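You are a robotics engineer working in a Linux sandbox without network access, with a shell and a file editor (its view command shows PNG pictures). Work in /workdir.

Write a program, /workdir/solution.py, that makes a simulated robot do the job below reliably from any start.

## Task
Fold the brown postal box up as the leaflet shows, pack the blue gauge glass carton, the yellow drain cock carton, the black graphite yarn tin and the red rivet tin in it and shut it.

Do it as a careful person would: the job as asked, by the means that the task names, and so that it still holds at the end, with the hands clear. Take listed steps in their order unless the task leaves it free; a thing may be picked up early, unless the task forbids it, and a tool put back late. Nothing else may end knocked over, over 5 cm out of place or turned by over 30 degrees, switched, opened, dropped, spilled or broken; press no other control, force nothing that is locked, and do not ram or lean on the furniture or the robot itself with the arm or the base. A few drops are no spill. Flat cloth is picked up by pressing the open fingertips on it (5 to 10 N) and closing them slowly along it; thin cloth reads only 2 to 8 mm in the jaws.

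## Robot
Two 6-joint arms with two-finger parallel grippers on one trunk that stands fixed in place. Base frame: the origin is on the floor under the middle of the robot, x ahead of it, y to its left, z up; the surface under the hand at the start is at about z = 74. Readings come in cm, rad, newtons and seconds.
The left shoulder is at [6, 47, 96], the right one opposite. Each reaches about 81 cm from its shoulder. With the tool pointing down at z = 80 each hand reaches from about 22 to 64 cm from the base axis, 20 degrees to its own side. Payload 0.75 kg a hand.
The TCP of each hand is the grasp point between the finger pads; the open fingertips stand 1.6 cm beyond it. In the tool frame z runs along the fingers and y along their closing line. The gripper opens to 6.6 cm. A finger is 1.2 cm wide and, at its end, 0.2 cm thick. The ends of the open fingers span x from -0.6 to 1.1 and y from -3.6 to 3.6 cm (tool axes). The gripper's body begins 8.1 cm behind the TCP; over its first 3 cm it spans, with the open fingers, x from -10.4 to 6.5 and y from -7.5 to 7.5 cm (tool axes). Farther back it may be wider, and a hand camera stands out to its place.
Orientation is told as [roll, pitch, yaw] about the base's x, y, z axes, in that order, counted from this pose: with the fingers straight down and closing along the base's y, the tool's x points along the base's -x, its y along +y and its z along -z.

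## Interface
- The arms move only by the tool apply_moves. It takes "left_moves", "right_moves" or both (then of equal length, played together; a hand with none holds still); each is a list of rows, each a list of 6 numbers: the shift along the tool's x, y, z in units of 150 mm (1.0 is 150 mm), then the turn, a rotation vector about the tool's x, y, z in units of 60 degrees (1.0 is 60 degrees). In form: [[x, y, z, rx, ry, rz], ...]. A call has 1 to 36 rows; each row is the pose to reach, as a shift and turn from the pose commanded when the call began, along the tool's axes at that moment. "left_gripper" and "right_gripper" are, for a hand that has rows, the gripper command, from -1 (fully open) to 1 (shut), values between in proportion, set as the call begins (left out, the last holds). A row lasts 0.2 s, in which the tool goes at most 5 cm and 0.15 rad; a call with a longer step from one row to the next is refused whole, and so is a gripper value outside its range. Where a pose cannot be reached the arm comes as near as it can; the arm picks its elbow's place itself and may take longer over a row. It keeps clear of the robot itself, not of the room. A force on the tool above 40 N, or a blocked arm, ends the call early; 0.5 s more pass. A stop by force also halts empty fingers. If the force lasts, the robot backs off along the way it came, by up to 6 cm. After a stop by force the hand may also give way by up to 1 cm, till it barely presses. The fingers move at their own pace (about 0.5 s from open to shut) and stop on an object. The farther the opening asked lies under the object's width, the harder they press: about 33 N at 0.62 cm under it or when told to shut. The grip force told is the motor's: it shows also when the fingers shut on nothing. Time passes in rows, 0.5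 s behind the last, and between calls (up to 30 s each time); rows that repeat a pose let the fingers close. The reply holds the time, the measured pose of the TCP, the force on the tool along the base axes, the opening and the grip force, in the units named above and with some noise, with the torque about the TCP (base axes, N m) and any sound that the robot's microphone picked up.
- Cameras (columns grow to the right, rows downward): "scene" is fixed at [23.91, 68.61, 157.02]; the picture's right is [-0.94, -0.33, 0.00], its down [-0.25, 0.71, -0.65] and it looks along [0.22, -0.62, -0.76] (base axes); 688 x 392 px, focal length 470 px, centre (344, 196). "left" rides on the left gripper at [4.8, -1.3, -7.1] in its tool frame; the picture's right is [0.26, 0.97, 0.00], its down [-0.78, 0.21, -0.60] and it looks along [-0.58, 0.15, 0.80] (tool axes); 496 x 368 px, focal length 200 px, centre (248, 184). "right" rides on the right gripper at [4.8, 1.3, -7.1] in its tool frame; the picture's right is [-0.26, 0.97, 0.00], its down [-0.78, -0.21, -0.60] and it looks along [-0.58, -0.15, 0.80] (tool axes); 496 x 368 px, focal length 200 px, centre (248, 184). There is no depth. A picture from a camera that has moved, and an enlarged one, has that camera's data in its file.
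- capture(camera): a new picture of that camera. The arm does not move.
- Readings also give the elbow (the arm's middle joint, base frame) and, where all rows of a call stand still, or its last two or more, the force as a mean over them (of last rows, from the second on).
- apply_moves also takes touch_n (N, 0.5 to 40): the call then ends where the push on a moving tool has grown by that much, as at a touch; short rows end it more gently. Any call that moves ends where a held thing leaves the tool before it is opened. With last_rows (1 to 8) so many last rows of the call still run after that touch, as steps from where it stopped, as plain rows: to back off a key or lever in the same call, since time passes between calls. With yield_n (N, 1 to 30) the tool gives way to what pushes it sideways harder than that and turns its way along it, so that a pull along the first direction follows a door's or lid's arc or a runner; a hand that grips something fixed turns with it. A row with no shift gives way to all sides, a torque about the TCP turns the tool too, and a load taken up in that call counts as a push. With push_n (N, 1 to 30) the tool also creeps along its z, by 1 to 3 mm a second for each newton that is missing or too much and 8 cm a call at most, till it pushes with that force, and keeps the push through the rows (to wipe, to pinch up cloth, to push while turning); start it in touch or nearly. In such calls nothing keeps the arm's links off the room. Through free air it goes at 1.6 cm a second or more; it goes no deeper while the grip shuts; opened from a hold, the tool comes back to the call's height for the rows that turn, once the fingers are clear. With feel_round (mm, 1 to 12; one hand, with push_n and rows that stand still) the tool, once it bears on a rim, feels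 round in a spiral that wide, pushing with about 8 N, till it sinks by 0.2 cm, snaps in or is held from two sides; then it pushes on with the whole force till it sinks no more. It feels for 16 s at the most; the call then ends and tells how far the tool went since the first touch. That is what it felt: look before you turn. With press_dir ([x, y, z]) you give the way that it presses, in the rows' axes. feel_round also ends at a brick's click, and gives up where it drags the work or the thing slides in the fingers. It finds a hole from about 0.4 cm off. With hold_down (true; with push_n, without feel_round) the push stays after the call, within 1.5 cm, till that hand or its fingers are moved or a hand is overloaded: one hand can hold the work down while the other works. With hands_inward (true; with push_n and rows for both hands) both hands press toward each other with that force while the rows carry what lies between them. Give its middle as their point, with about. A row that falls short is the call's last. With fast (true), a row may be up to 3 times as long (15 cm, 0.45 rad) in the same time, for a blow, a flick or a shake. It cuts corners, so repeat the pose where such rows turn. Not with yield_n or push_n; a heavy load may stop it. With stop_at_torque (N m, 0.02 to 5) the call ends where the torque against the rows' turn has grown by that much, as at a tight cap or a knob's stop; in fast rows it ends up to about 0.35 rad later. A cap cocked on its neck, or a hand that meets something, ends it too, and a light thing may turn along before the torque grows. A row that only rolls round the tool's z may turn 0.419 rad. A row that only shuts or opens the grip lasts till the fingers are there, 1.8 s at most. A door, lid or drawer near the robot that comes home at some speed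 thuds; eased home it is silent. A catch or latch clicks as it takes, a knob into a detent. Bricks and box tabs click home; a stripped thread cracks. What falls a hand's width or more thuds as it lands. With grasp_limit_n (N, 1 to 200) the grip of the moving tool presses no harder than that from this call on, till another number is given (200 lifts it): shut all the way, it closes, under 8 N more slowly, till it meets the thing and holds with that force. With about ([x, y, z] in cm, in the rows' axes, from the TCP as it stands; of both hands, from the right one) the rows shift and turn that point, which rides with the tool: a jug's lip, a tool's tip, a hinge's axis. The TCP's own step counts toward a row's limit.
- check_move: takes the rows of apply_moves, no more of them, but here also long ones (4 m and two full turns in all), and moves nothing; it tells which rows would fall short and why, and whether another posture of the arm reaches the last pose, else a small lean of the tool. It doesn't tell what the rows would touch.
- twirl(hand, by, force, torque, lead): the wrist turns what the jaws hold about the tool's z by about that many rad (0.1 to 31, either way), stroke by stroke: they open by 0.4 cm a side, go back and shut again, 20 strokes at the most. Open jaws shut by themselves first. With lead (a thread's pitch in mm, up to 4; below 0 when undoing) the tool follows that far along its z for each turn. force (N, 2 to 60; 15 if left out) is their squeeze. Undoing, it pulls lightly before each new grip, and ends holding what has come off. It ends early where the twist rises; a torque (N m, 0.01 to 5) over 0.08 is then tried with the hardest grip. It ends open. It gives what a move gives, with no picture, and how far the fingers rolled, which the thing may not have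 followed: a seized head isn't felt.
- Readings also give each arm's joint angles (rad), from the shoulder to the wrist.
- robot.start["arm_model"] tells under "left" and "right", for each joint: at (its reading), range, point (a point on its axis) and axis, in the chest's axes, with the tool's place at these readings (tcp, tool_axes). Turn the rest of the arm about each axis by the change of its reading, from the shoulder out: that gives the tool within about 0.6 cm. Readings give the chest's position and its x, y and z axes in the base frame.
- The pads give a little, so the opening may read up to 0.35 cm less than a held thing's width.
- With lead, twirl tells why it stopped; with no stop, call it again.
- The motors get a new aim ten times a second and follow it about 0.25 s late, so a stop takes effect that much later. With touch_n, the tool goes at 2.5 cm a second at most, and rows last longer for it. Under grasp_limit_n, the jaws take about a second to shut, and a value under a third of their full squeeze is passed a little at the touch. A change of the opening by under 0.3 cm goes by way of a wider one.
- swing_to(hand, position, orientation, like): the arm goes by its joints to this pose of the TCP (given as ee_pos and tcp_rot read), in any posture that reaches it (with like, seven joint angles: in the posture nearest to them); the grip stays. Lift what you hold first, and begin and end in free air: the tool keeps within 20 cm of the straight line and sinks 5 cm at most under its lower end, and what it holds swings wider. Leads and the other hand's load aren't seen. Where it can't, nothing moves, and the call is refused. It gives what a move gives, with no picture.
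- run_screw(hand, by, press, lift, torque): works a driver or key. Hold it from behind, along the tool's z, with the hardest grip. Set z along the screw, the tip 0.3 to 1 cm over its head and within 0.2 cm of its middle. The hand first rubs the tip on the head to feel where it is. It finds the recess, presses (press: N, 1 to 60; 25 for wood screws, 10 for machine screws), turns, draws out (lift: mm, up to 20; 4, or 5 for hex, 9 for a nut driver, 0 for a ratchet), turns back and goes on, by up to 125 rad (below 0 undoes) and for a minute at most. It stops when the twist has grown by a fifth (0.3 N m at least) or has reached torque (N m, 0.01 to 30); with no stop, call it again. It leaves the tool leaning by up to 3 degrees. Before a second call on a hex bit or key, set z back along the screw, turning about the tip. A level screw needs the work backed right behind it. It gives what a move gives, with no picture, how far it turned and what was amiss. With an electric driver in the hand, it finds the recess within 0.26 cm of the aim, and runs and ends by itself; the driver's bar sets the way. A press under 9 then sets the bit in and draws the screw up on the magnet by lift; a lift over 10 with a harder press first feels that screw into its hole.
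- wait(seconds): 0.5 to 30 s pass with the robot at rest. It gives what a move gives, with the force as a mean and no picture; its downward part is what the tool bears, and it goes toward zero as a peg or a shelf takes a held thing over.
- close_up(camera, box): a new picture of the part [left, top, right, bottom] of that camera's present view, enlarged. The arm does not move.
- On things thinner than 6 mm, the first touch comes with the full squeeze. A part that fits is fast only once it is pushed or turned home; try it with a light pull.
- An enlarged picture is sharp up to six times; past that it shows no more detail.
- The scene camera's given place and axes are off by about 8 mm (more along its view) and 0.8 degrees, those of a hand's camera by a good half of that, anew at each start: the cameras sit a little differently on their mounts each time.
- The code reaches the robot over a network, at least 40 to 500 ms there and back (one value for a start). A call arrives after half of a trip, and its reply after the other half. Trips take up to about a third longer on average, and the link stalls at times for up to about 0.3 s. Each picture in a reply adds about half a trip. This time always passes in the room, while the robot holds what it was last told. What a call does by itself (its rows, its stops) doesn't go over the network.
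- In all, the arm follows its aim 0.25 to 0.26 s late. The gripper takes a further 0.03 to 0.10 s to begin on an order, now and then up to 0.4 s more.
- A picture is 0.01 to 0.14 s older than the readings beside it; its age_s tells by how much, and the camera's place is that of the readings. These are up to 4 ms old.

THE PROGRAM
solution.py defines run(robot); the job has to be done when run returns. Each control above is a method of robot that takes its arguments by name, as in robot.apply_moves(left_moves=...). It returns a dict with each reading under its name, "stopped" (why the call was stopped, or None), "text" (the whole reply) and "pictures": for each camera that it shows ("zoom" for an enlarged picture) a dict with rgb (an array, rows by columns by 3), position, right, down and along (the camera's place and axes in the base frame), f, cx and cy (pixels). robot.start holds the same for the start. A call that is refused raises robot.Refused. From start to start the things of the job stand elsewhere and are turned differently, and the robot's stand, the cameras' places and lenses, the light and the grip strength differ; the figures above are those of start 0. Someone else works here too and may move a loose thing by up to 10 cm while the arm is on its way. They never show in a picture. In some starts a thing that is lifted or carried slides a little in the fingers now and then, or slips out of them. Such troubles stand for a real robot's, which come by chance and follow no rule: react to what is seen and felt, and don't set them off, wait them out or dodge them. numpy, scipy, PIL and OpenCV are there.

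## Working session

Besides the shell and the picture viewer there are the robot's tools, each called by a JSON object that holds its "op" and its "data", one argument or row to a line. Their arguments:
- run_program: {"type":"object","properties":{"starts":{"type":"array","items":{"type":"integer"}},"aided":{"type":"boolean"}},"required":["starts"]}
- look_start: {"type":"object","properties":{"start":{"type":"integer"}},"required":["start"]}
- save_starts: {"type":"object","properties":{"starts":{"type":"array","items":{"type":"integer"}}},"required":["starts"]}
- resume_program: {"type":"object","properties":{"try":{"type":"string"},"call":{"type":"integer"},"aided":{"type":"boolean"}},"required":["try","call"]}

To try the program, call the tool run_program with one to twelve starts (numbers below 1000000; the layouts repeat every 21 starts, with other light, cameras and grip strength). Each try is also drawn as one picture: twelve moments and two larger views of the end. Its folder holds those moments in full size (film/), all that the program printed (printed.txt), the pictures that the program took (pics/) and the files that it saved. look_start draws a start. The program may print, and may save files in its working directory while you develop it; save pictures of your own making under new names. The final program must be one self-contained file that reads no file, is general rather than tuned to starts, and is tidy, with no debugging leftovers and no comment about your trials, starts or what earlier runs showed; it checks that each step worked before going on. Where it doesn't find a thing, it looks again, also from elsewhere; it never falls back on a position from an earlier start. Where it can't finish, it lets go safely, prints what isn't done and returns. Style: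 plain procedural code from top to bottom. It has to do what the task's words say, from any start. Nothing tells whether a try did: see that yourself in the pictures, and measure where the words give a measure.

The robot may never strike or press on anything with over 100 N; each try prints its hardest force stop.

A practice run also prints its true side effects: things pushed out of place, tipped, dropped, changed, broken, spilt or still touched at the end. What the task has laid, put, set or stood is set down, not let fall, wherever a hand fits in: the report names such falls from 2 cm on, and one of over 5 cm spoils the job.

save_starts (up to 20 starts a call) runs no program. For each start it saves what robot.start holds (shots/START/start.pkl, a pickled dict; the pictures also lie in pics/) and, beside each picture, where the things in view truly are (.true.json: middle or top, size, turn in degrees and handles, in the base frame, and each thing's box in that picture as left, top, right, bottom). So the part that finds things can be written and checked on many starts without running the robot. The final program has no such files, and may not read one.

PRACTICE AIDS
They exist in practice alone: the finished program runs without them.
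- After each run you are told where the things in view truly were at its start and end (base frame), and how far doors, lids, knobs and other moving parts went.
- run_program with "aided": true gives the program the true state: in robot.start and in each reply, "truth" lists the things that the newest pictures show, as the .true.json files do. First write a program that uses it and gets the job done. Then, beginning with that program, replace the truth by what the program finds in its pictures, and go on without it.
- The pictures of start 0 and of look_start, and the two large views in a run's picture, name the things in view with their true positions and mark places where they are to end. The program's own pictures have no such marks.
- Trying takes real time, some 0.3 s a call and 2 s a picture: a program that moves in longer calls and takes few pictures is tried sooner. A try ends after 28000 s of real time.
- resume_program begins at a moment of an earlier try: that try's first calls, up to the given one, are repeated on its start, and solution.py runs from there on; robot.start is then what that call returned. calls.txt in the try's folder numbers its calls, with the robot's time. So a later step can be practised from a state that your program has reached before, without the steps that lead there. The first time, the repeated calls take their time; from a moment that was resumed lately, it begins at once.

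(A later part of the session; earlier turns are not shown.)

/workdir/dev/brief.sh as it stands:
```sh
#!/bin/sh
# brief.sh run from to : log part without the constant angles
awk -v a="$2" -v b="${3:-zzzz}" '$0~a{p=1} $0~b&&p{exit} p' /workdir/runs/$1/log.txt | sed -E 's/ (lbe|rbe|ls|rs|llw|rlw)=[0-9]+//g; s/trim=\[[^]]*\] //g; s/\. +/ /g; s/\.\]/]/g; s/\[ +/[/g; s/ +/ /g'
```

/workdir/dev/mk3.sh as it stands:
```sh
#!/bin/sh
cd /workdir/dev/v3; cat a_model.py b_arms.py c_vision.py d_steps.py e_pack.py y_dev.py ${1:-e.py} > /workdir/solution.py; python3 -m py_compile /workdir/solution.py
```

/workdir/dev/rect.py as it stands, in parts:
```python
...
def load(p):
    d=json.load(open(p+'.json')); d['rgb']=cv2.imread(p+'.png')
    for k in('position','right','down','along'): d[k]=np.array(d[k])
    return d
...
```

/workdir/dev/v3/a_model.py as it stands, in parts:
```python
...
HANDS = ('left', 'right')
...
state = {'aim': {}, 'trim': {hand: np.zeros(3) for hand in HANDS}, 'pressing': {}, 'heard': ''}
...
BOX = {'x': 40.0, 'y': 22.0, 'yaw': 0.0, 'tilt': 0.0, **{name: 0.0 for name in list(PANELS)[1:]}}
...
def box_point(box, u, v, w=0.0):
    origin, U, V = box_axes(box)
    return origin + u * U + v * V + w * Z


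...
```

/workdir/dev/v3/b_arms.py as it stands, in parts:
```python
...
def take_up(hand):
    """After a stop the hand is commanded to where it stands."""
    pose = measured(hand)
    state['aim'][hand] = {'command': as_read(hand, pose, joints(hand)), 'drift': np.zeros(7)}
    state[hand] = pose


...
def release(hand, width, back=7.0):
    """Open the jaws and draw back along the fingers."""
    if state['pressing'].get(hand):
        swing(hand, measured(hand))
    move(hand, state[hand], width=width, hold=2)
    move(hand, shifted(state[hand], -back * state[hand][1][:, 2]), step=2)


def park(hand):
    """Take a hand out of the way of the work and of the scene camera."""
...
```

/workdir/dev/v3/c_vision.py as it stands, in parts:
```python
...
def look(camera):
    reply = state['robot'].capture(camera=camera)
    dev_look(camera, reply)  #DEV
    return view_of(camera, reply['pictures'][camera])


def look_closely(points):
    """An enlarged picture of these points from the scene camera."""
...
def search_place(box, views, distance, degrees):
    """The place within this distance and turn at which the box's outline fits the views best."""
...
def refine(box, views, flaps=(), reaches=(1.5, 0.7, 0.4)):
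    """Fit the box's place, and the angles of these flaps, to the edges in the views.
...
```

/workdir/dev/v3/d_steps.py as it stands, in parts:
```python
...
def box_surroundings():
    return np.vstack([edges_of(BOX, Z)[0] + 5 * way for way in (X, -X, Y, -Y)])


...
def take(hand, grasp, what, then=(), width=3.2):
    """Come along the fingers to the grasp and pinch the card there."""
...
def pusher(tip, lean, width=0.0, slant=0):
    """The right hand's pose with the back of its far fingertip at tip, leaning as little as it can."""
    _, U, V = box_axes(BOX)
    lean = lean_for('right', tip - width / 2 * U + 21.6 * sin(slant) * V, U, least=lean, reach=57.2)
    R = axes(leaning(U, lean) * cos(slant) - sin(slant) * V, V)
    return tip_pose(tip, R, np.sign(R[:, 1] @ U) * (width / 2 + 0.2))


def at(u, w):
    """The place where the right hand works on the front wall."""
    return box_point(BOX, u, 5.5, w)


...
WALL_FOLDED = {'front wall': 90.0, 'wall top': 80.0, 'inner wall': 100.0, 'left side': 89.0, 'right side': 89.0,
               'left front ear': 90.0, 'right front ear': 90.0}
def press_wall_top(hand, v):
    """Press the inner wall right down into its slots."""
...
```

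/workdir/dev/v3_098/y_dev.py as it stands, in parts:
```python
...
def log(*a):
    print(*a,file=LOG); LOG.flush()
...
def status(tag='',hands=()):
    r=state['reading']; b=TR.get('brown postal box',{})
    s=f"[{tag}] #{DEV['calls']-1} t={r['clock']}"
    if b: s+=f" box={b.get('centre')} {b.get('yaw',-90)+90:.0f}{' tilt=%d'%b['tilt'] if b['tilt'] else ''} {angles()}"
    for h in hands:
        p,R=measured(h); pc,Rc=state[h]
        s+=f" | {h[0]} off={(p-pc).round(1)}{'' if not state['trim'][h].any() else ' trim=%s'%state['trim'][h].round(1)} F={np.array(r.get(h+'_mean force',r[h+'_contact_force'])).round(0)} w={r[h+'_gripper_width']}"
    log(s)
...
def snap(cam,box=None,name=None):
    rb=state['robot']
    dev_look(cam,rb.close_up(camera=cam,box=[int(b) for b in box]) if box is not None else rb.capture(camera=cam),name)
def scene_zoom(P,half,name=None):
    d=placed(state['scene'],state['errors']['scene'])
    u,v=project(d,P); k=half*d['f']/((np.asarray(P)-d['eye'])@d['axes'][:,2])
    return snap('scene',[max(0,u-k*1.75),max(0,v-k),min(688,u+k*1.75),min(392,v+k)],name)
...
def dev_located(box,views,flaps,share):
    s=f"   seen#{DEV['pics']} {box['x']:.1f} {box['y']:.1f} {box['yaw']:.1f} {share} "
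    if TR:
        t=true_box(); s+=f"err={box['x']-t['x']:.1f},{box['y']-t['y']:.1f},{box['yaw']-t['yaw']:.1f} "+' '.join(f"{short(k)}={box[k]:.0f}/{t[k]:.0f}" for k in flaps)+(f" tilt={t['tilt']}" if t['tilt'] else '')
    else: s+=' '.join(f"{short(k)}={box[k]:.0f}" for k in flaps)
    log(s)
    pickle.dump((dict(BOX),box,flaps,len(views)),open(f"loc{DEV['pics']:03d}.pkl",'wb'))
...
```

```bash
cd /workdir; awk '/--- shut/{p=1} p' runs/111_start52/log.txt | head -16 | cut -c1-330; for r in runs/10[2-9]_start* runs/09*_start*; do if [ -f $r/log.txt ]; then echo $r; grep -A8 -e '--- shut' $r/log.txt | grep -E 'lowered|pushed|entered|home' | sed -E 's/ (lbe|rbe|ls|rs|lfe|rfe|fw|wt|iw)=[0-9]+//g; s/ +/ /g' | cut -c1-200; fi; done | head -70
```

```text
--- shut the lid t=785.9
[lowered] #451 t=804.5 box=[38.7, 15.3, 74.1] 87 lfe=90 rfe=90 lbe=91 rbe=91 fw=89 wt=91 iw=88 bw=91 lid=71 tf=62 | l off=[ 0.4  0.5 -0. ] F=[ 1.  4. -4.] w=4.6 | r off=[ 0.3 -0.1 -0.1] F=[-4. -6.  3.] w=0.02
[pushed] #453 t=810.0 box=[39.1, 15.3, 74.1] 87 lfe=90 rfe=90 lbe=89 rbe=89 fw=89 wt=91 iw=88 bw=86 lid=77 tf=84 | l off=[0.7 0.7 0.1] F=[ 2.  4. -3.] w=4.68 | r off=[ 0.5 -0.4 -0. ] F=[ -9. -18.   6.] w=0.02
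  !! short right [0.78 0.15 2.27] 2deg goal [36.21  8.29 80.83] #454
  !! short left [0.95 1.1  1.18] 1deg goal [38.71 21.52 79.97] #454
[entered] #454 t=812.3 box=[39.3, 15.5, 74.1] 87 lfe=90 rfe=90 lbe=89 rbe=89 fw=89 wt=91 iw=88 bw=86 lid=78 tf=83 | l off=[0.9 1.1 1.2] F=[-13.  17.  20.] w=4.53 | r off=[0.8 0.1 2.3] F=[ -6. -16.  24.] w=0.02
[home] #456 t=815.2 box=[38.9, 15.0, 74.1] 85 lfe=90 rfe=90 lbe=90 rbe=90 fw=89 wt=91 iw=88 bw=91 lid=85 tf=40 | l off=[0.6 0.1 0.8] F=[-7.  8. 12.] w=4.58 | r off=[ 0.1 -0.1 -0.2] F=[ 8. 11. -8.] w=0.02
[lid pressed] #462 t=827.4 box=[38.9, 5.3, 74.1] 90 ls=90 rs=89 lbe=92 rbe=92 wt=91 iw=88 bw=91 lid=86 llw=88 rlw=88 | l off=[-0.2 -0.6  0.6] trim=[-0.4  0.1 -1. ] F=[-3.  3. 25.] w=0.0
   seen#96 38.5 14.7 90.3 70/224 err=-0.3,9.5,0.3 lid=40/50 bw=94/51
   seen#98 38.6 5.7 89.7 361/16 err=-0.2,0.5,-0.3 lid=58/50 bw=46/51
--- shut the lid t=840.1
[drawn] #477 t=852.0 box=[38.6, 15.2, 74.1] 90 ls=90 rs=89 lbe=89 rbe=88 fw=90 wt=91 iw=90 bw=50 lid=50 llw=86 | l off=[-0.2 -0.1 -0.2] F=[ 4. -8.  2.] w=0.85
   seen#100 38.4 15.3 90.1 346/11 err=-0.2,0.1,0.1 bw=42/50
  !! STOP left #488 stopped in row 11 (left hand): the force on the tool passed its limit at 50 N (the readings are from
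FAILED the left hand was stopped: stopped in row 11 (left hand): the force on the tool passed its limit at 50 N (the readings are from after the stop); the commanded pose is now the measured one
  !! short right [ 1.42 -0.69 -0.13] 2deg goal [36.67  6.1  77.57] #493
runs/105_start44
runs/106_start44
runs/107_start44
runs/108_start44
[lowered] #835 t=1449.4 box=[39.4, 17.4, 74.1] 88 bw=91 lid=67 rlw=87 tf=61 | l off=[ 0.3 0.5 -0. ] F=[-2. 5. -2.] w=4.63 | r off=[ 0.2 -0. -0.1] F=[-4. -8. 6.] w=0.0
[pushed] #837 t=1455.0 box=[39.5, 17.1, 74.1] 88 bw=88 lid=69 llw=87 tf=108 | l off=[0.4 0.4 0.1] F=[ 0. 3. -3.] w=4.64 | r off=[ 0.3 -0.3 0. ] F=[-11. -16. 6.] w=0.0
[entered] #838 t=1457.4 box=[39.5, 17.1, 74.1] 88 bw=87 lid=85 llw=88 tf=98 | l off=[0.4 0.3 0.3] F=[-4. 5. 4.] w=4.59 | r off=[ 0.5 -0.6 -0.5] F=[ 2. -2. 3.] w=0.0
[home] #840 t=1460.4 box=[39.3, 16.8, 74.1] 87 bw=87 lid=89 rlw=88 tf=90 | l off=[0.3 0. 0.5] F=[-8. 5. 6.] w=4.59 | r off=[ 0. -0.1 -0.3] F=[ 9. 13. -8.] w=0.0
runs/109_start44
[lowered] #577 t=1024.5 box=[39.5, 13.4, 74.1] 91 bw=91 lid=65 tf=61 | l off=[0.4 0.6 0.1] F=[-2. 5. -4.] w=4.6 | r off=[ 0.2 -0. -0.2] F=[-5. -6. 5.] w=0.0
[pushed] #579 t=1030.2 box=[39.4, 13.1, 74.1] 90 bw=90 lid=65 llw=87 tf=112 | l off=[0.4 0.3 0.2] F=[ 0. 4. -3.] w=4.63 | r off=[ 0.2 -0.2 0. ] F=[ -9. -14. 6.] w=0.0
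[entered] #580 t=1032.5 box=[39.5, 13.1, 74.1] 90 bw=90 lid=79 llw=87 tf=107 | l off=[0.4 0.1 0.6] F=[-8. 7. 6.] w=4.57 | r off=[ 0.5 -0.4 -0.3] F=[ 2. -1. 4.] w=0.0
[home] #582 t=1035.5 box=[39.4, 13.0, 74.1] 90 bw=89 lid=90 tf=90 | l off=[0.4 0.1 0.3] F=[-8. 6. 5.] w=4.58 | r off=[ 0.1 -0.1 -0.2] F=[ 9. 11. -8.] w=0.0
runs/090_start11
runs/090_start2
[lowered] #408 t=735.6 box=[39.3, 15.7, 74.1] 88 bw=91 lid=66 rlw=87 tf=62 | l off=[ 0.2 0.6 -0. ] F=[-1. 3. -4.] w=4.57 | r off=[ 0.2 0. -0.1] F=[-4. -7. 4.] w=0.0
[pushed] #410 t=740.9 box=[39.2, 15.3, 74.1] 88 bw=90 lid=63 llw=87 rlw=87 tf=109 | l off=[0.2 0.3 0.2] F=[ 1. 3. -3.] w=4.57 | r off=[ 0.1 -0.1 -0.2] F=[ -9. -14. 4.] w=0.0
[entered] #411 t=742.5 box=[39.3, 15.2, 74.1] 88 bw=91 lid=70 llw=87 rlw=87 tf=107 | l off=[0.3 0.2 0.6] F=[-5. 6. 5.] w=4.57 | r off=[ 0.2 -0.2 -0.3] F=[-0. -2. 1.] w=0.0
[home] #413 t=745.4 box=[39.5, 14.9, 74.1] 87 bw=90 lid=72 rlw=87 tf=45 | l off=[ 0.5 -0.1 1.3] F=[-12. 10. 18.] w=4.59 | r off=[ 0.2 -0.8 -0.9] F=[ 8. 7. -11.] w=0.0
[lowered] #430 t=778.7 box=[39.4, 16.7, 74.1] 87 bw=90 lid=67 llw=87 rlw=87 tf=62 | l off=[ 0.1 0.5 -0.1] F=[-1. 4. -4.] w=4.58 | r off=[ 0.1 -0. 0. ] F=[-4. -6. 4.] w=0.0
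[pushed] #432 t=783.1 box=[39.4, 16.5, 74.1] 87 bw=90 lid=66 llw=87 rlw=87 tf=111 | l off=[0.2 0.3 0. ] F=[ 1. 2. -6.] w=4.57 | r off=[ 0.2 -0.1 -0.1] F=[-11. -15. 6.] w=0.0
[entered] #433 t=784.9 box=[39.4, 16.5, 74.1] 87 bw=90 lid=74 llw=87 rlw=87 tf=107 | l off=[0.2 0.2 0.4] F=[-2. 3. 1.] w=4.56 | r off=[ 0.3 -0.3 -0.2] F=[-1. -4. 4.] w=0.0
[home] #435 t=787.7 box=[39.4, 16.3, 74.1] 87 bw=90 lid=85 llw=88 rlw=88 tf=94 | l off=[ 0.3 -0.2 0.5] F=[-9. 5. 6.] w=4.57 | r off=[ 0.1 0. -0. ] F=[ 9. 12. -8.] w=0.0
runs/091_start10
[lowered] #427 t=832.9 box=[38.9, 14.6, 74.1] 86 bw=91 lid=70 tf=61 | l off=[0.4 0.6 0.1] F=[ 0. 4. -3.] w=4.58 | r off=[ 0.1 -0.1 -0. ] F=[-2. -5. 4.] w=0.04
[pushed] #429 t=838.4 box=[39.2, 14.6, 74.1] 87 bw=85 lid=76 tf=91 | l off=[0.6 0.7 0.2] F=[ 1. 4. -4.] w=4.69 | r off=[ 0.4 -0.3 0.1] F=[ -9. -16. 6.] w=0.04
[entered] #430 t=840.8 box=[39.3, 14.7, 74.1] 87 bw=89 lid=85 tf=94 | l off=[0.7 0.4 0.6] F=[-7. 7. 5.] w=4.59 | r off=[ 0.5 -0.6 -0.3] F=[ 0. -2. 4.] w=0.04
[home] #432 t=843.9 box=[39.1, 14.3, 74.1] 87 bw=88 lid=92 rlw=88 tf=88 | l off=[0.5 0.1 0.5] F=[-6. 5. 6.] w=4.61 | r off=[-0.2 -0.2 -0.2] F=[ 8. 11. -8.] w=0.04
runs/091_start11
[lowered] #446 t=868.2 box=[39.4, 15.8, 74.1] 88 bw=90 lid=67 tf=62 | l off=[0.3 0.6 0. ] F=[-1. 4. -3.] w=4.6 | r off=[ 0.3 0.1 -0.1] F=[-4. -6. 4.] w=0.0
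[pushed] #448 t=873.8 box=[39.6, 15.6, 74.1] 89 bw=87 lid=70 llw=87 tf=106 | l off=[0.5 0.5 0.1] F=[ 2. 4. -4.] w=4.67 | r off=[ 0.3 -0.1 -0. ] F=[-10. -14. 5.] w=0.0
[entered] #449 t=876.2 box=[39.6, 15.6, 74.1] 89 bw=88 lid=83 tf=101 | l off=[0.5 0.3 0.6] F=[-9. 7. 5.] w=4.62 | r off=[ 0.3 -0.3 -0.4] F=[-0. -3. 4.] w=0.0
[home] #451 t=879.4 box=[39.4, 15.4, 74.1] 88 bw=87 lid=92 tf=87 | l off=[0.3 0. 0.3] F=[-6. 5. 5.] w=4.63 | r off=[ 0.1 -0. -0.1] F=[ 8. 11. -8.] w=0.0
runs/091_start23
runs/091_start4
runs/092_start23
runs/093_start21
[lowered] #443 t=796.2 box=[38.6, 15.4, 74.1] 86 bw=91 lid=68 tf=62 | l off=[ 0.3 0.6 -0.1] F=[-2. 6. -3.] w=4.63 | r off=[ 0.2 -0. -0.1] F=[-5. -6. 4.] w=0.0
[pushed] #445 t=801.4 box=[38.7, 15.1, 74.1] 86 bw=86 lid=74 tf=105 | l off=[0.4 0.5 0. ] F=[ 1. 4. -4.] w=4.67 | r off=[ 0.3 -0.3 0. ] F=[-11. -16. 5.] w=0.0
[entered] #446 t=803.7 box=[38.7, 15.1, 74.1] 86 bw=87 lid=86 tf=98 | l off=[0.4 0.3 0.5] F=[-6. 6. 2.] w=4.6 | r off=[ 0.5 -0.5 -0.4] F=[ 2. -1. 4.] w=0.0
[home] #448 t=806.5 box=[38.5, 14.9, 74.1] 85 bw=87 lid=92 tf=88 | l off=[ 0.2 -0.1 0.4] F=[-7. 5. 5.] w=4.64 | r off=[ 0.2 0. -0. ] F=[ 8. 12. -8.] w=0.0
runs/093_start22
runs/093_start27
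[lowered] #460 t=840.0 box=[38.4, 15.8, 74.1] 88 bw=91 lid=67 tf=61 | l off=[0.4 0.6 0.1] F=[-1. 3. -3.] w=4.61 | r off=[ 0.2 0.1 -0.2] F=[-3. -6. 4.] w=0.01
[pushed] #462 t=845.3 box=[38.5, 15.5, 74.1] 88 bw=88 lid=68 llw=87 tf=106 | l off=[0.4 0.4 0.2] F=[ 1. 3. -3.] w=4.66 | r off=[ 0.1 -0.1 -0. ] F=[ -9. -15. 6.] w=0.01
[entered] #463 t=847.6 box=[38.5, 15.5, 74.1] 88 bw=89 lid=81 tf=103 | l off=[0.4 0.3 0.7] F=[-6. 6. 5.] w=4.58 | r off=[ 0.1 -0.3 -0.4] F=[ 1. -1. 4.] w=0.01
[home] #465 t=850.4 box=[38.5, 15.4, 74.1] 88 bw=88 lid=90 rlw=88 tf=89 | l off=[0.4 0.1 0.4] F=[-4. 4. 5.] w=4.61 | r off=[ 0.1 -0.1 -0.1] F=[ 8. 11. -7.] w=0.01
runs/093_start33
[lowered] #435 t=795.5 box=[38.3, 16.0, 74.1] 88 bw=91 lid=66 tf=61 | l off=[0.3 0.6 0.1] F=[-2. 5. -2.] w=4.63 | r off=[ 0.2 0.1 -0.1] F=[-4. -8. 4.] w=0.03
[pushed] #437 t=801.0 box=[38.4, 15.7, 74.1] 88 bw=90 lid=66 llw=87 tf=107 | l off=[0.4 0.3 0.2] F=[-1. 2. -1.] w=4.67 | r off=[ 0.1 -0.2 -0.1] F=[ -9. -14. 6.] w=0.03
[entered] #438 t=803.3 box=[38.4, 15.7, 74.1] 88 bw=90 lid=80 tf=102 | l off=[0.3 0.2 0.6] F=[-8. 7. 6.] w=4.63 | r off=[ 0.3 -0.4 -0.3] F=[ 2. -0. 4.] w=0.03
[home] #440 t=806.2 box=[38.4, 15.6, 74.1] 88 bw=88 lid=90 tf=89 | l off=[0.3 0.1 0.4] F=[-7. 5. 5.] w=4.63 | r off=[ 0.1 -0. -0.1] F=[10. 12. -7.] w=0.03
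runs/093_start4
runs/093_start9
[lowered] #426 t=924.2 box=[39.7, 15.7, 74.1] 88 bw=91 lid=64 tf=62 | l off=[0.3 0.6 0.1] F=[-2. 5. -2.] w=4.57 | r off=[ 0.1 -0. -0. ] F=[-3. -6. 4.] w=0.0
[pushed] #428 t=930.2 box=[39.7, 15.4, 74.1] 88 bw=90 lid=63 llw=88 tf=109 | l off=[0.4 0.3 0.2] F=[-0. 3. -2.] w=4.56 | r off=[ 0.2 -0.2 0.1] F=[-10. -15. 4.] w=0.0
[entered] #429 t=932.8 box=[39.7, 15.4, 74.1] 88 bw=90 lid=76 tf=108 | l off=[0.4 0.2 0.7] F=[-10. 7. 5.] w=4.55 | r off=[ 0.2 -0.3 -0.3] F=[2. 0. 5.] w=0.0
[home] #431 t=936.3 box=[39.7, 15.3, 74.1] 87 bw=89 lid=88 tf=92 | l off=[0.4 0. 0.4] F=[-7. 5. 5.] w=4.57 | r off=[-0. -0.1 -0.1] F=[ 9. 12. -8.] w=0.0
runs/094_start1
runs/094_start22
runs/094_start3
[lowered] #409 t=919.5 box=[38.8, 15.6, 74.1] 87 bw=91 lid=66 tf=62 | l off=[0.4 0.7 0. ] F=[-0. 4. -4.] w=4.6 | r off=[ 0.3 0.1 -0. ] F=[-4. -6. 3.] w=0.0
[pushed] #411 t=925.6 box=[38.7, 15.1, 74.1] 87 bw=89 lid=67 llw=87 tf=112 | l off=[0.5 0.3 0.2] F=[ 5. 1. -4.] w=4.6 | r off=[ 0.2 -0.2 0.1] F=[-10. -16. 5.] w=0.0
[entered] #412 t=928.2 box=[38.8, 15.1, 74.1] 87 bw=86 lid=83 tf=104 | l off=[0.5 0.3 0.6] F=[-8. 7. 4.] w=4.53 | r off=[ 0.5 -0.4 -0.5] F=[-1. -4. 4.] w=0.0
[home] #414 t=932.0 box=[38.7, 15.0, 74.1] 87 bw=87 lid=90 tf=89 | l off=[0.5 0. 0.5] F=[-7. 6. 5.] w=4.58 | r off=[ 0. -0. -0.2] F=[ 9. 12. -7.] w=0.0
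runs/094_start4
runs/094_start5
[lowered] #565 t=1101.1 box=[38.8, 16.0, 74.1] 88 bw=91 lid=67 tf=62 | l off=[0.3 0.5 0. ] F=[ 0. 3. -3.] w=4.55 | r off=[ 0.3 -0. -0.1] F=[-4. -7. 4.] w=0.01
[pushed] #567 t=1106.7 box=[39.0, 15.8, 74.1] 89 bw=87 lid=71 llw=87 tf=104 | l off=[0.4 0.6 0.1] F=[ 2. 4. -4.] w=4.61 | r off=[ 0.3 -0.1 -0. ] F=[-11. -17. 6.] w=0.01
[entered] #568 t=1109.0 box=[39.0, 15.8, 74.1] 89 bw=89 lid=82 tf=102 | l off=[0.5 0.3 0.5] F=[-9. 7. 4.] w=4.55 | r off=[ 0.4 -0.4 -0.4] F=[ 1. -2. 4.] w=0.01
```

```bash
cd /workdir; sed -n '470,545p' runs/111_start52/calls.txt | cut -c1-150; echo; sed -n '215,300p' runs/110_start52/calls.txt | cut -c1-150; cat runs/110_start52/printed.txt | cut -c1-250
```

```text
470 836.4 s swing_to
471 837.5 s wait
472 837.7 s capture
473 840.1 s swing_to
474 845.0 s swing_to
475 847.5 s apply_moves
476 849.2 s apply_moves
477 852.0 s apply_moves
478 853.5 s apply_moves
479 855.0 s apply_moves
480 856.5 s swing_to
481 857.7 s wait
482 857.8 s capture
483 858.0 s close_up
484 860.6 s swing_to
485 863.1 s apply_moves
486 865.4 s swing_to
487 868.1 s apply_moves
488 871.2 s apply_moves
489 872.5 s apply_moves
490 874.4 s apply_moves
491 875.7 s apply_moves
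492 877.7 s swing_to
493 879.2 s apply_moves
494 880.6 s apply_moves
495 881.9 s apply_moves
496 883.9 s swing_to
497 885.2 s swing_to
498 886.4 s wait
499 886.5 s capture
500 886.7 s close_up
501 889.2 s swing_to
502 891.7 s apply_moves
503 893.9 s swing_to
504 896.6 s apply_moves
505 899.7 s apply_moves
506 901.0 s apply_moves
507 902.6 s apply_moves
508 903.9 s apply_moves
509 906.0 s swing_to
510 907.4 s apply_moves
511 908.9 s apply_moves
512 910.2 s apply_moves
513 912.2 s swing_to
514 913.5 s swing_to
515 914.6 s wait
516 914.7 s capture
517 915.0 s close_up
518 917.0 s swing_to
519 919.4 s apply_moves
520 921.0 s apply_moves
521 922.7 s apply_moves
522 924.2 s apply_moves
523 925.6 s apply_moves
524 927.2 s swing_to
525 928.4 s wait
526 928.5 s capture
527 928.8 s close_up
528 931.2 s swing_to
529 933.7 s apply_moves
530 936.0 s swing_to
531 938.6 s apply_moves
532 941.8 s apply_moves
533 943.1 s apply_moves
534 944.8 s apply_moves
535 946.1 s apply_moves
536 948.2 s swing_to
537 949.7 s apply_moves
538 951.2 s apply_moves
539 952.5 s apply_moves
540 954.5 s swing_to
541 955.8 s swing_to
542 956.9 s wait
543 957.0 s capture
544 957.2 s close_up
545 958.9 s swing_to

215 400.8 s apply_moves
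216 402.3 s apply_moves
217 405.4 s swing_to
218 406.5 s wait
219 406.6 s capture
220 406.8 s close_up
221 409.3 s swing_to
222 411.7 s apply_moves
223 413.4 s apply_moves
224 415.3 s apply_moves
225 417.4 s swing_to
226 419.1 s apply_moves
227 421.2 s apply_moves
228 423.8 s apply_moves
229 425.3 s apply_moves
230 428.6 s apply_moves
231 430.5 s apply_moves
232 432.3 s apply_moves
233 432.4 s capture
234 432.7 s close_up
235 435.5 s apply_moves
236 437.6 s apply_moves
237 438.8 s apply_moves
238 439.9 s apply_moves
239 441.1 s apply_moves
240 442.4 s apply_moves
241 443.8 s apply_moves
242 445.5 s apply_moves
243 448.0 s apply_moves
244 450.4 s apply_moves
245 452.1 s apply_moves
246 454.6 s apply_moves
247 456.6 s apply_moves
248 458.7 s apply_moves
249 460.7 s apply_moves
250 462.4 s apply_moves
251 464.2 s apply_moves
252 465.1 s swing_to
253 466.3 s apply_moves
254 468.1 s apply_moves
255 468.3 s capture
256 468.5 s close_up
257 470.8 s swing_to
258 472.4 s apply_moves
259 473.5 s apply_moves
260 476.1 s apply_moves
261 477.9 s apply_moves
262 478.8 s swing_to
263 480.9 s swing_to
264 483.4 s apply_moves
265 485.3 s apply_moves
266 486.7 s apply_moves
267 488.2 s apply_moves
268 490.4 s swing_to
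269 492.1 s apply_moves
270 493.1 s apply_moves
271 495.8 s apply_moves
272 497.5 s apply_moves
273 498.3 s swing_to
274 500.5 s swing_to
275 503.0 s apply_moves
276 504.6 s apply_moves
277 506.2 s apply_moves
278 507.8 s apply_moves
279 509.9 s swing_to
280 511.6 s apply_moves
281 512.6 s apply_moves
282 515.3 s apply_moves
283 517.0 s apply_moves
284 517.8 s swing_to
285 520.0 s swing_to
286 522.5 s apply_moves
287 523.4 s swing_to
288 525.3 s apply_moves
289 527.0 s apply_moves
290 528.2 s apply_moves
291 530.1 s swing_to
292 531.3 s apply_moves
293 532.8 s apply_moves
294 534.0 s apply_moves
295 536.4 s swing_to
296 537.6 s swing_to
297 538.8 s wait
298 538.9 s capture
299 539.1 s close_up
300 541.8 s swing_to
Trying again to fold the front wall: the right hand was stopped: stopped in row 9 (right hand): the force on the tool passed its limit at 40 N (the readings are from after the stop); the commanded pose is now the measured one
Trying again to fold the front wall: the inner wall does not go down
Trying again to fold the front wall: the left hand was stopped: out of reach
Trying again to fold the front wall: the left hand was stopped: out of reach
Stopped: could not fold the front wall. Not done: fold the box, pack the four things, shut the box.
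```

```bash
cd /workdir; sh dev/brief.sh 111_start52 "--- fold the front wall" "--- raise" | cut -c1-200; ls runs/110_start52 runs/110_start52/film
```

```text
--- fold the front wall t=407.3
[carried] #224 t=416.2 box=[41.3, 23.6, 74.2] 90 lfe=84 fw=18 | l off=[0.1 0 0 ] F=[-4 3 5] w=0.2
[up] #228 t=424.6 box=[41.6, 23.9, 74.2] 91 lfe=84 rfe=83 fw=39 wt=6 iw=5 | l off=[0.3 0.2 0 ] F=[-2 4 4] w=0.2 | r off=[0.6 -0.4 -0.2] F=[10 12 -6] w=0.0
 !! short right [1.26 -0.37 0.86] 1deg goal [35.75 2.67 82.54] #230
[dragged] #230 t=429.4 box=[42.1, 16.0, 74.1] 93 lfe=84 rfe=83 fw=69 wt=10 iw=9 | l off=[0.9 0.8 0.1] F=[-5 12 10] w=0.2 | r off=[1.3 -0.4 0.9] F=[9 9 1] w=5.74
[held] #232 t=433.1 box=[38.3, 15.3, 74.1] 93 lfe=89 rfe=86 fw=80 wt=8 iw=7 | l off=[0.4 0.1 0 ] F=[-1 7 20] w=0.19 | r off=[0.6 -0 0.4] F=[9 14 -0] w=5.78
 seen#44 38.1 15.6 93.3 0 err=-0.2,0.3,0.6 
[bent] #235 t=436.3 box=[38.3, 15.3, 74.1] 93 lfe=108 rfe=98 fw=91 wt=30 iw=13 | l off=[0.4 0.1 0 ] F=[2 5 20] w=0.19 | r off=[0.1 -0.4 -0.1] F=[-10 -20 5] w=5.71
[over] #236 t=438.6 box=[38.3, 15.3, 74.1] 93 lfe=108 rfe=109 fw=91 wt=74 iw=13 | l off=[0.4 0.1 0 ] F=[-0 6 23] w=0.19 | r off=[0.1 -0.1 0.2] F=[3 2 9] w=5.76
[down 4.0] #237 t=439.9 box=[38.3, 15.2, 74.1] 93 lfe=91 rfe=105 fw=91 wt=89 iw=12 | l off=[0.4 0.1 0 ] F=[-1 8 22] w=0.19 | r off=[0.1 -0.1 0.3] F=[-6 -14 10] w=4.95
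[down 3.3] #238 t=440.9 box=[38.3, 15.2, 74.1] 93 lfe=90 rfe=103 fw=90 wt=89 iw=15 | l off=[0.4 0.1 0 ] F=[-1 8 24] w=0.19 | r off=[0.1 0.3 0.9] F=[6 7 14] w=4.33
 !! short right [0.18 0.7 1.58] 2deg goal [32.87 8.64 77.61] #239
[down 2.4] #239 t=442.2 box=[38.3, 15.2, 74.1] 93 lfe=90 rfe=103 fw=90 wt=88 iw=18 | l off=[0.4 0.1 0 ] F=[-1 6 25] w=0.19 | r off=[0.2 0.7 1.6] F=[-8 -16 14] w=4.59
 !! short right [0.17 1.03 2.44] 3deg goal [32.89 8.26 76.5 ] #240
[down 1.2] #240 t=443.5 box=[38.3, 15.2, 74.1] 93 lfe=90 rfe=101 fw=90 wt=85 iw=27 | l off=[0.4 0.1 0 ] F=[-1 8 24] w=0.19 | r off=[0.2 1 2.4] F=[-4 -9 21] w=4.35
[squeezed] #241 t=445.2 box=[38.3, 15.2, 74.1] 93 lfe=90 rfe=90 fw=90 wt=98 iw=60 | l off=[0.4 0.1 0 ] F=[-2 7 24] w=0.19 | r off=[0.2 0.4 0.7] F=[6 12 9] w=2.11
 !! short left [-0.77 1.18 -1.6 ] 1deg goal [27.82 17.79 80.08] #242
[astride -7.0 12] #242 t=447.7 box=[37.6, 15.9, 74.9] 95 tilt=6 lfe=90 rfe=90 fw=89 wt=98 iw=61 | l off=[-0.8 1.2 -1.6] F=[3 -1 -16] w=0.2 | r off=[-0.3 0.8 1.1] F=[4 10 14] w=2.22
 !! short left [-0.6 1.88 -1.91] 2deg goal [27.92 16.15 82.3 ] #243
[astride -7.1 25] #243 t=450.1 box=[37.8, 15.6, 76.2] 95 tilt=16 lfe=90 rfe=90 fw=90 wt=94 iw=65 | l off=[-0.6 1.9 -1.9] F=[-0 7 -13] w=0.2 | r off=[-0 0.6 1.2] F=[-3 -7 15] w=2.49
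 !! short left [-0.65 1.71 -1.88] 2deg goal [27.92 16.15 82.3 ] #244
[astride -7.3 25] #244 t=451.8 box=[37.8, 15.4, 76.2] 95 tilt=15 lfe=91 rfe=92 fw=91 wt=87 iw=73 | l off=[-0.6 1.7 -1.9] F=[1 4 -14] w=0.21 | r off=[-0.1 0.7 1.1] F=[-3 -10 11] w=2.31
 !! short left [-0.65 0.97 -1.23] 1deg goal [27.82 17.79 80.08] #245
[astride -7.2 12] #245 t=454.3 box=[37.7, 15.7, 75.1] 95 tilt=7 lfe=90 rfe=90 fw=90 wt=71 iw=109 | l off=[-0.6 1 -1.2] F=[5 -4 -4] w=0.21 | r off=[-0.1 0.3 0.5] F=[-4 -10 5] w=0.85
 text ['heard: click, click']
[seated] #246 t=456.3 box=[37.8, 15.8, 75.1] 94 tilt=8 lfe=90 rfe=90 fw=90 wt=80 iw=101 | l off=[-0.6 1 -1.2] F=[5 -3 -4] w=0.21 | r off=[-0.1 0.4 0.4] F=[1 4 13] w=0.89
 !! short right [-0.61 -0.46 -1.54] 0deg goal [32.93 7.55 86.61] #248
[held] #251 t=463.6 box=[37.6, 14.7, 74.1] 91 lfe=90 rfe=90 fw=90 wt=80 iw=100 | l off=[-0.6 -0.1 -0 ] F=[-5 6 24] w=0.21 | r off=[-0 -0 0.1] F=[-5 -11 -2] w=2.46
 seen#46 37.3 15.1 92.0 0 err=-0.3,0.4,0.9 
[pressed] #257 t=471.8 box=[37.6, 14.7, 74.1] 92 lfe=91 rfe=91 fw=91 wt=80 iw=99 | r off=[-0 -0.2 -0.3] F=[0 -0 18] w=0.0
 !! short right [-0.29 -0.77 -2.73] 1deg goal [32.02 7.88 93.01] #258
 seen#48 37.4 15.0 92.3 280/2 err=-0.2,0.3,0.4 fw=90/90/90/76
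runs/110_start52:
calls.txt
film
film.png
pics
printed.txt
solution.py

runs/110_start52/film:
00_0s.png
01_22s.png
02_59s.png
03_83s.png
04_106s.png
05_136s.png
06_191s.png
07_242s.png
08_312s.png
09_399s.png
10_549s.png
11_634s.png
```

```bash
cd /workdir; ls runs/110_start52/pics | tr '\n' ' ' | sed 's/[0-9]*_[a-z]*.json//g'
```

```text
 000_left.png  000_right.png  000_scene.png  003_scene.png  006_left.png  010_left.png  013_left.png  017_left.png  021_left.png  024_left.png  028_left.png  031_left.png  036_right.png  040_right.png  043_right.png  047_right.png  050_right.png  054_right.png  056_scene.png  065_left.png  066_zoom.png  087_left.png  088_zoom.png  108_left.png  109_zoom.png  136_left.png  137_zoom.png  146_left.png  147_zoom.png  167_left.png  168_zoom.png  180_left.png  181_zoom.png  192_left.png  193_zoom.png  205_left.png  206_zoom.png  219_left.png  220_zoom.png  234_left.png  235_zoom.png  245_left.png  246_zoom.png  257_left.png  258_zoom.png  272_left.png  273_zoom.png  296_left.png  297_zoom.png  341_left.png  342_zoom.png  356_left.png  357_zoom.png  384_left.png  385_zoom.png  395_left.png  396_zoom.png  405_left.png  406_zoom.png 
```

```bash
cd /workdir; python3 -c "
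import cv2,numpy as np
P='runs/110_start52/pics/'
def L(n,h=400):
    im=cv2.imread(P+n+'.png'); return cv2.resize(im,(int(im.shape[1]*h/im.shape[0]),h))
rows=[np.hstack([L('296_left'),L('297_zoom')]),np.hstack([L('341_left'),L('342_zoom')])]
w=max(r.shape[1] for r in rows)
cv2.imwrite('/tmp/a.png',np.vstack([np.pad(r,((0,0),(0,w-r.shape[1]),(0,0))) for r in rows]))
"
```

```text
(no output)
```

View /tmp/a.png

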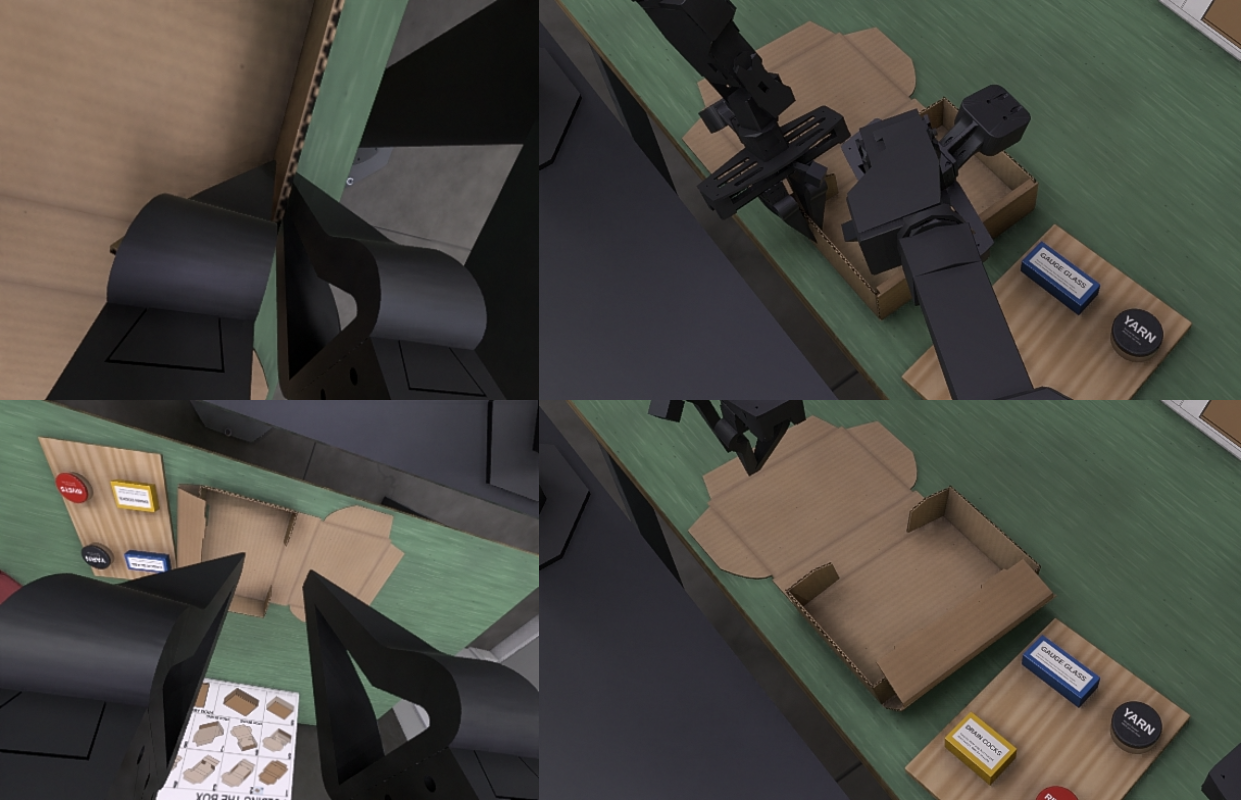

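```bash
cd /workdir; cat > dev/v3/e.py <<'EOF'
RESUME='/workdir/runs/111_start52'
def body(robot):
    st=pickle.load(open(RESUME+'/states.pkl','rb')); k=min(st,key=lambda c:abs(c-463.6))
    a,b,c,d=pickle.loads(st[k]); BOX.update(d); state.update(a)
    for h in HANDS: take_up(h)
    state['heard']=''
    views=[look('left'),look_closely(box_surroundings())]
    box=refine(search_place({**BOX,**WALL_FOLDED},views,3,7.5),views)[0]
    dev_located(box,views,(),0)
    BOX.update({key: box[key] for key in ('x','y','yaw')})
    status('now',HANDS)
    log({k:TR[k] for k in ('front wall','wall top','inner wall','brown postal box')})
    scene_zoom(box_point(BOX,-7,0,2),9,'z0')
    snap('right',name='r0')
    press_wall_top('right',5.5)
    look_closely(box_surroundings()); status('after press',HANDS)
    take('right', pusher(at(-7.2, 1.4), 0, 0, 12), 'front wall', width=3.0)
    status('pinched', ['right'])
    release('right', 3.0)
    park('right')
    scene_zoom(box_point(BOX,-7,0,2),9,'z1')
    status('end',HANDS)
EOF
sh dev/mk3.sh
```

```text
(no output)
```

{"op": "resume_program", "data": {
  "try": "110_start52",
  "call": 254,
  "aided": true
}}

```text
start 52: the program ran to its end; ended at 491 s after 18 calls; force stops 0; side effects: post box left side is still touched; picture: runs/112_start52/film.png
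truly, at the start (base frame, cm): brown postal box middle [42.6, 28.2, 74.1], turned -63.0 degrees; blue gauge glass carton middle [43.2, -1.3, 76.0], turned -82.0 degrees; brown postal box inside top [42.8, 28.2, 74.3], turned -63.0 degrees; yellow drain cock carton middle [31.6, -2.5, 76.0], turned -82.0 degrees; black graphite yarn tin middle [44.5, -10.4, 75.9], turned -82.0 degrees; red rivet tin middle [32.9, -11.6, 75.9], turned -82.0 degrees; order board middle [37.6, -5.9, 74.5], turned -82.0 degrees; brown postal box front wall middle [33.6, 23.6, 74.1], turned to -0.0 degrees (shut 90.0, open 0.0); brown postal box wall top middle [31.2, 22.3, 74.1], turned to -0.0 degrees (shut 90.0, open 0.0); brown postal box right front ear middle [39.2, 12.3, 74.1], turned to -0.0 degrees (shut 90.0, open 0.0); brown postal box inner wall middle [28.8, 21.1, 74.1], turned to -0.0 degrees (shut 90.0, open 0.0); brown postal box right side middle [48.3, 17.0, 74.1], turned to 0.0 degrees (shut 90.0, open 0.0); brown postal box left front ear middle [27.8, 34.7, 74.1], turned to -0.0 degrees (shut 90.0, open 0.0); brown postal box left side middle [36.9, 39.4, 74.1], turned to 0.0 degrees (shut 90.0, open 0.0); brown postal box back wall middle [51.6, 32.7, 74.1], turned to -0.0 degrees (shut 90.0, open 0.0); brown postal box right back ear middle [57.2, 21.5, 74.1], turned to 0.0 degrees (shut 90.0, open 0.0)
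truly, at the end (base frame, cm): brown postal box middle [37.5, 14.7, 74.1], turned 0.0 degrees; blue gauge glass carton middle [43.2, -1.3, 76.0], turned -82.0 degrees; brown postal box inside top [37.5, 14.9, 74.3], turned 0.0 degrees; yellow drain cock carton middle [31.6, -2.5, 76.0], turned -82.0 degrees; black graphite yarn tin middle [44.5, -10.4, 75.9], turned -82.0 degrees; red rivet tin middle [32.9, -11.6, 75.9], turned -82.0 degrees; brown postal box left side middle [27.3, 14.6, 76.6], turned to 88.1 degrees (shut 90.0, open 0.0); brown postal box left back ear middle [29.9, 21.9, 76.6], turned to 91.2 degrees (shut 90.0, open 0.0); brown postal box left front ear middle [30.2, 7.1, 76.6], turned to 85.9 degrees (shut 90.0, open 0.0); brown postal box back wall middle [37.4, 24.8, 74.2], turned to 0.3 degrees (shut 90.0, open 0.0); brown postal box inner wall middle [37.5, 6.5, 79.2], turned to 61.7 degrees (shut 90.0, open 0.0); brown postal box left lid wing middle [25.9, 34.5, 74.2], turned to 0.1 degrees (shut 90.0, open 0.0); brown postal box front wall middle [37.6, 5.5, 76.1], turned to 52.2 degrees (shut 90.0, open 0.0); brown postal box wall top middle [37.6, 4.2, 78.3], turned to 51.2 degrees (shut 90.0, open 0.0); brown postal box right back ear middle [45.2, 22.1, 76.8], turned to 89.7 degrees (shut 90.0, open 0.0); brown postal box lid middle [37.4, 34.3, 74.2], turned to -0.3 degrees (shut 90.0, open 0.0)
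truly, parts that move: brown postal box front wall turns from 90 (shut) to 0 (open) degrees: -0 at the start, -0 to 91.3 on the way, 52.2 at the end; brown postal box wall top turns from 90 (shut) to 0 (open) degrees: -0 at the start, -0 to 96.3 on the way, 51.2 at the end; brown postal box right front ear turns from 90 (shut) to 0 (open) degrees: -0 at the start, -9.6 to 156.6 on the way, 89.6 at the end; brown postal box inner wall turns from 90 (shut) to 0 (open) degrees: -0 at the start, -0 to 109 on the way, 61.7 at the end; brown postal box right side turns from 90 (shut) to 0 (open) degrees: 0 at the start, -0.1 to 141.8 on the way, 76.2 at the end; brown postal box left front ear turns from 90 (shut) to 0 (open) degrees: -0 at the start, -9.7 to 156.1 on the way, 85.9 at the end; brown postal box left side turns from 90 (shut) to 0 (open) degrees: 0 at the start, 0 to 141.8 on the way, 88.1 at the end; brown postal box back wall turns from 90 (shut) to 0 (open) degrees: -0 at the start, -1.6 to 13 on the way, 0.3 at the end
```

```bash
cd /workdir; cat runs/112_start52/log.txt | cut -c1-400; python3 -c "
import cv2,numpy as np
P='runs/112_start52/'
def L(n,h=400):
    im=cv2.imread(P+n+'.png'); return cv2.resize(im,(int(im.shape[1]*h/im.shape[0]),h))
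rows=[np.hstack([L('z0'),L('r0')]),np.hstack([L('z1')])]
w=max(r.shape[1] for r in rows)
cv2.imwrite('/tmp/a.png',np.vstack([np.pad(r,((0,0),(0,w-r.shape[1]),(0,0))) for r in rows]))
"
```

```text
resumed 468.1 468.1
   seen#48 37.2 15.1 90.9 0 err=-0.2,0.3,0.6 
[now] #257 t=468.1 box=[37.4, 14.8, 74.1] 90 ls=89 lfe=90 rfe=90 lbe=91 fw=90 wt=70 iw=107 | l off=[0. 0. 0.] F=[-5.  6. 23.] w=0.17 | r off=[0. 0. 0.] F=[ 0.  1. -0.] w=2.49
{'front wall': {'name': 'brown postal box front wall', 'centre': [37.5, 7.1, 76.6], 'moves': 'turns', 'axis': [-1.0, -0.01, 0.0], 'pivot': [37.5, 7.1, 74.2], 'now': 89.7, 'shut_open': [90.0, 0.0]}, 'wall top': {'name': 'brown postal box wall top', 'centre': [37.5, 7.4, 79.1], 'moves': 'turns', 'axis': [-1.0, -0.01, 0.0], 'pivot': [37.5, 7.1, 79.0], 'now': 70.0, 'shut_open': [90.0, 0.0]}, 'inner wa
[pressed] #263 t=476.7 box=[37.5, 14.8, 74.1] 90 ls=89 lfe=90 rfe=91 lbe=91 fw=91 wt=70 iw=107 | r off=[ 0.1 -0.1 -0.2] trim=[-0.   0.1  0.2] F=[ 2.  2. 19.] w=0.01
  !! short right [-0.19 -0.83 -2.92] 1deg goal [31.77  8.03 93.01] #264
[after press] #266 t=479.2 box=[37.5, 14.8, 74.1] 90 ls=89 lfe=90 lbe=91 rbe=90 fw=90 wt=70 iw=106 | l off=[ 0. -0. -0.] F=[-6.  6. 24.] w=0.17 | r off=[0.  0.  0.1] F=[-0. -1. -1.] w=0.01
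[pinched] #269 t=485.9 box=[37.5, 14.7, 74.2] 90 ls=89 lfe=90 rfe=90 lbe=91 fw=90 wt=70 iw=109 | r off=[-0.  -0.  -0.2] F=[ -7. -16.   4.] w=0.99
[end] #273 t=491.1 box=[37.5, 14.7, 74.1] 90 ls=88 lfe=86 lbe=91 rbe=90 fw=52 wt=51 iw=62 | l off=[ 0.  -0.1 -0. ] F=[-6.  6. 26.] w=0.17 | r off=[ 0.   0.  -0.1] F=[8. 6. 0.] w=2.96
end 491.1 real=389
```

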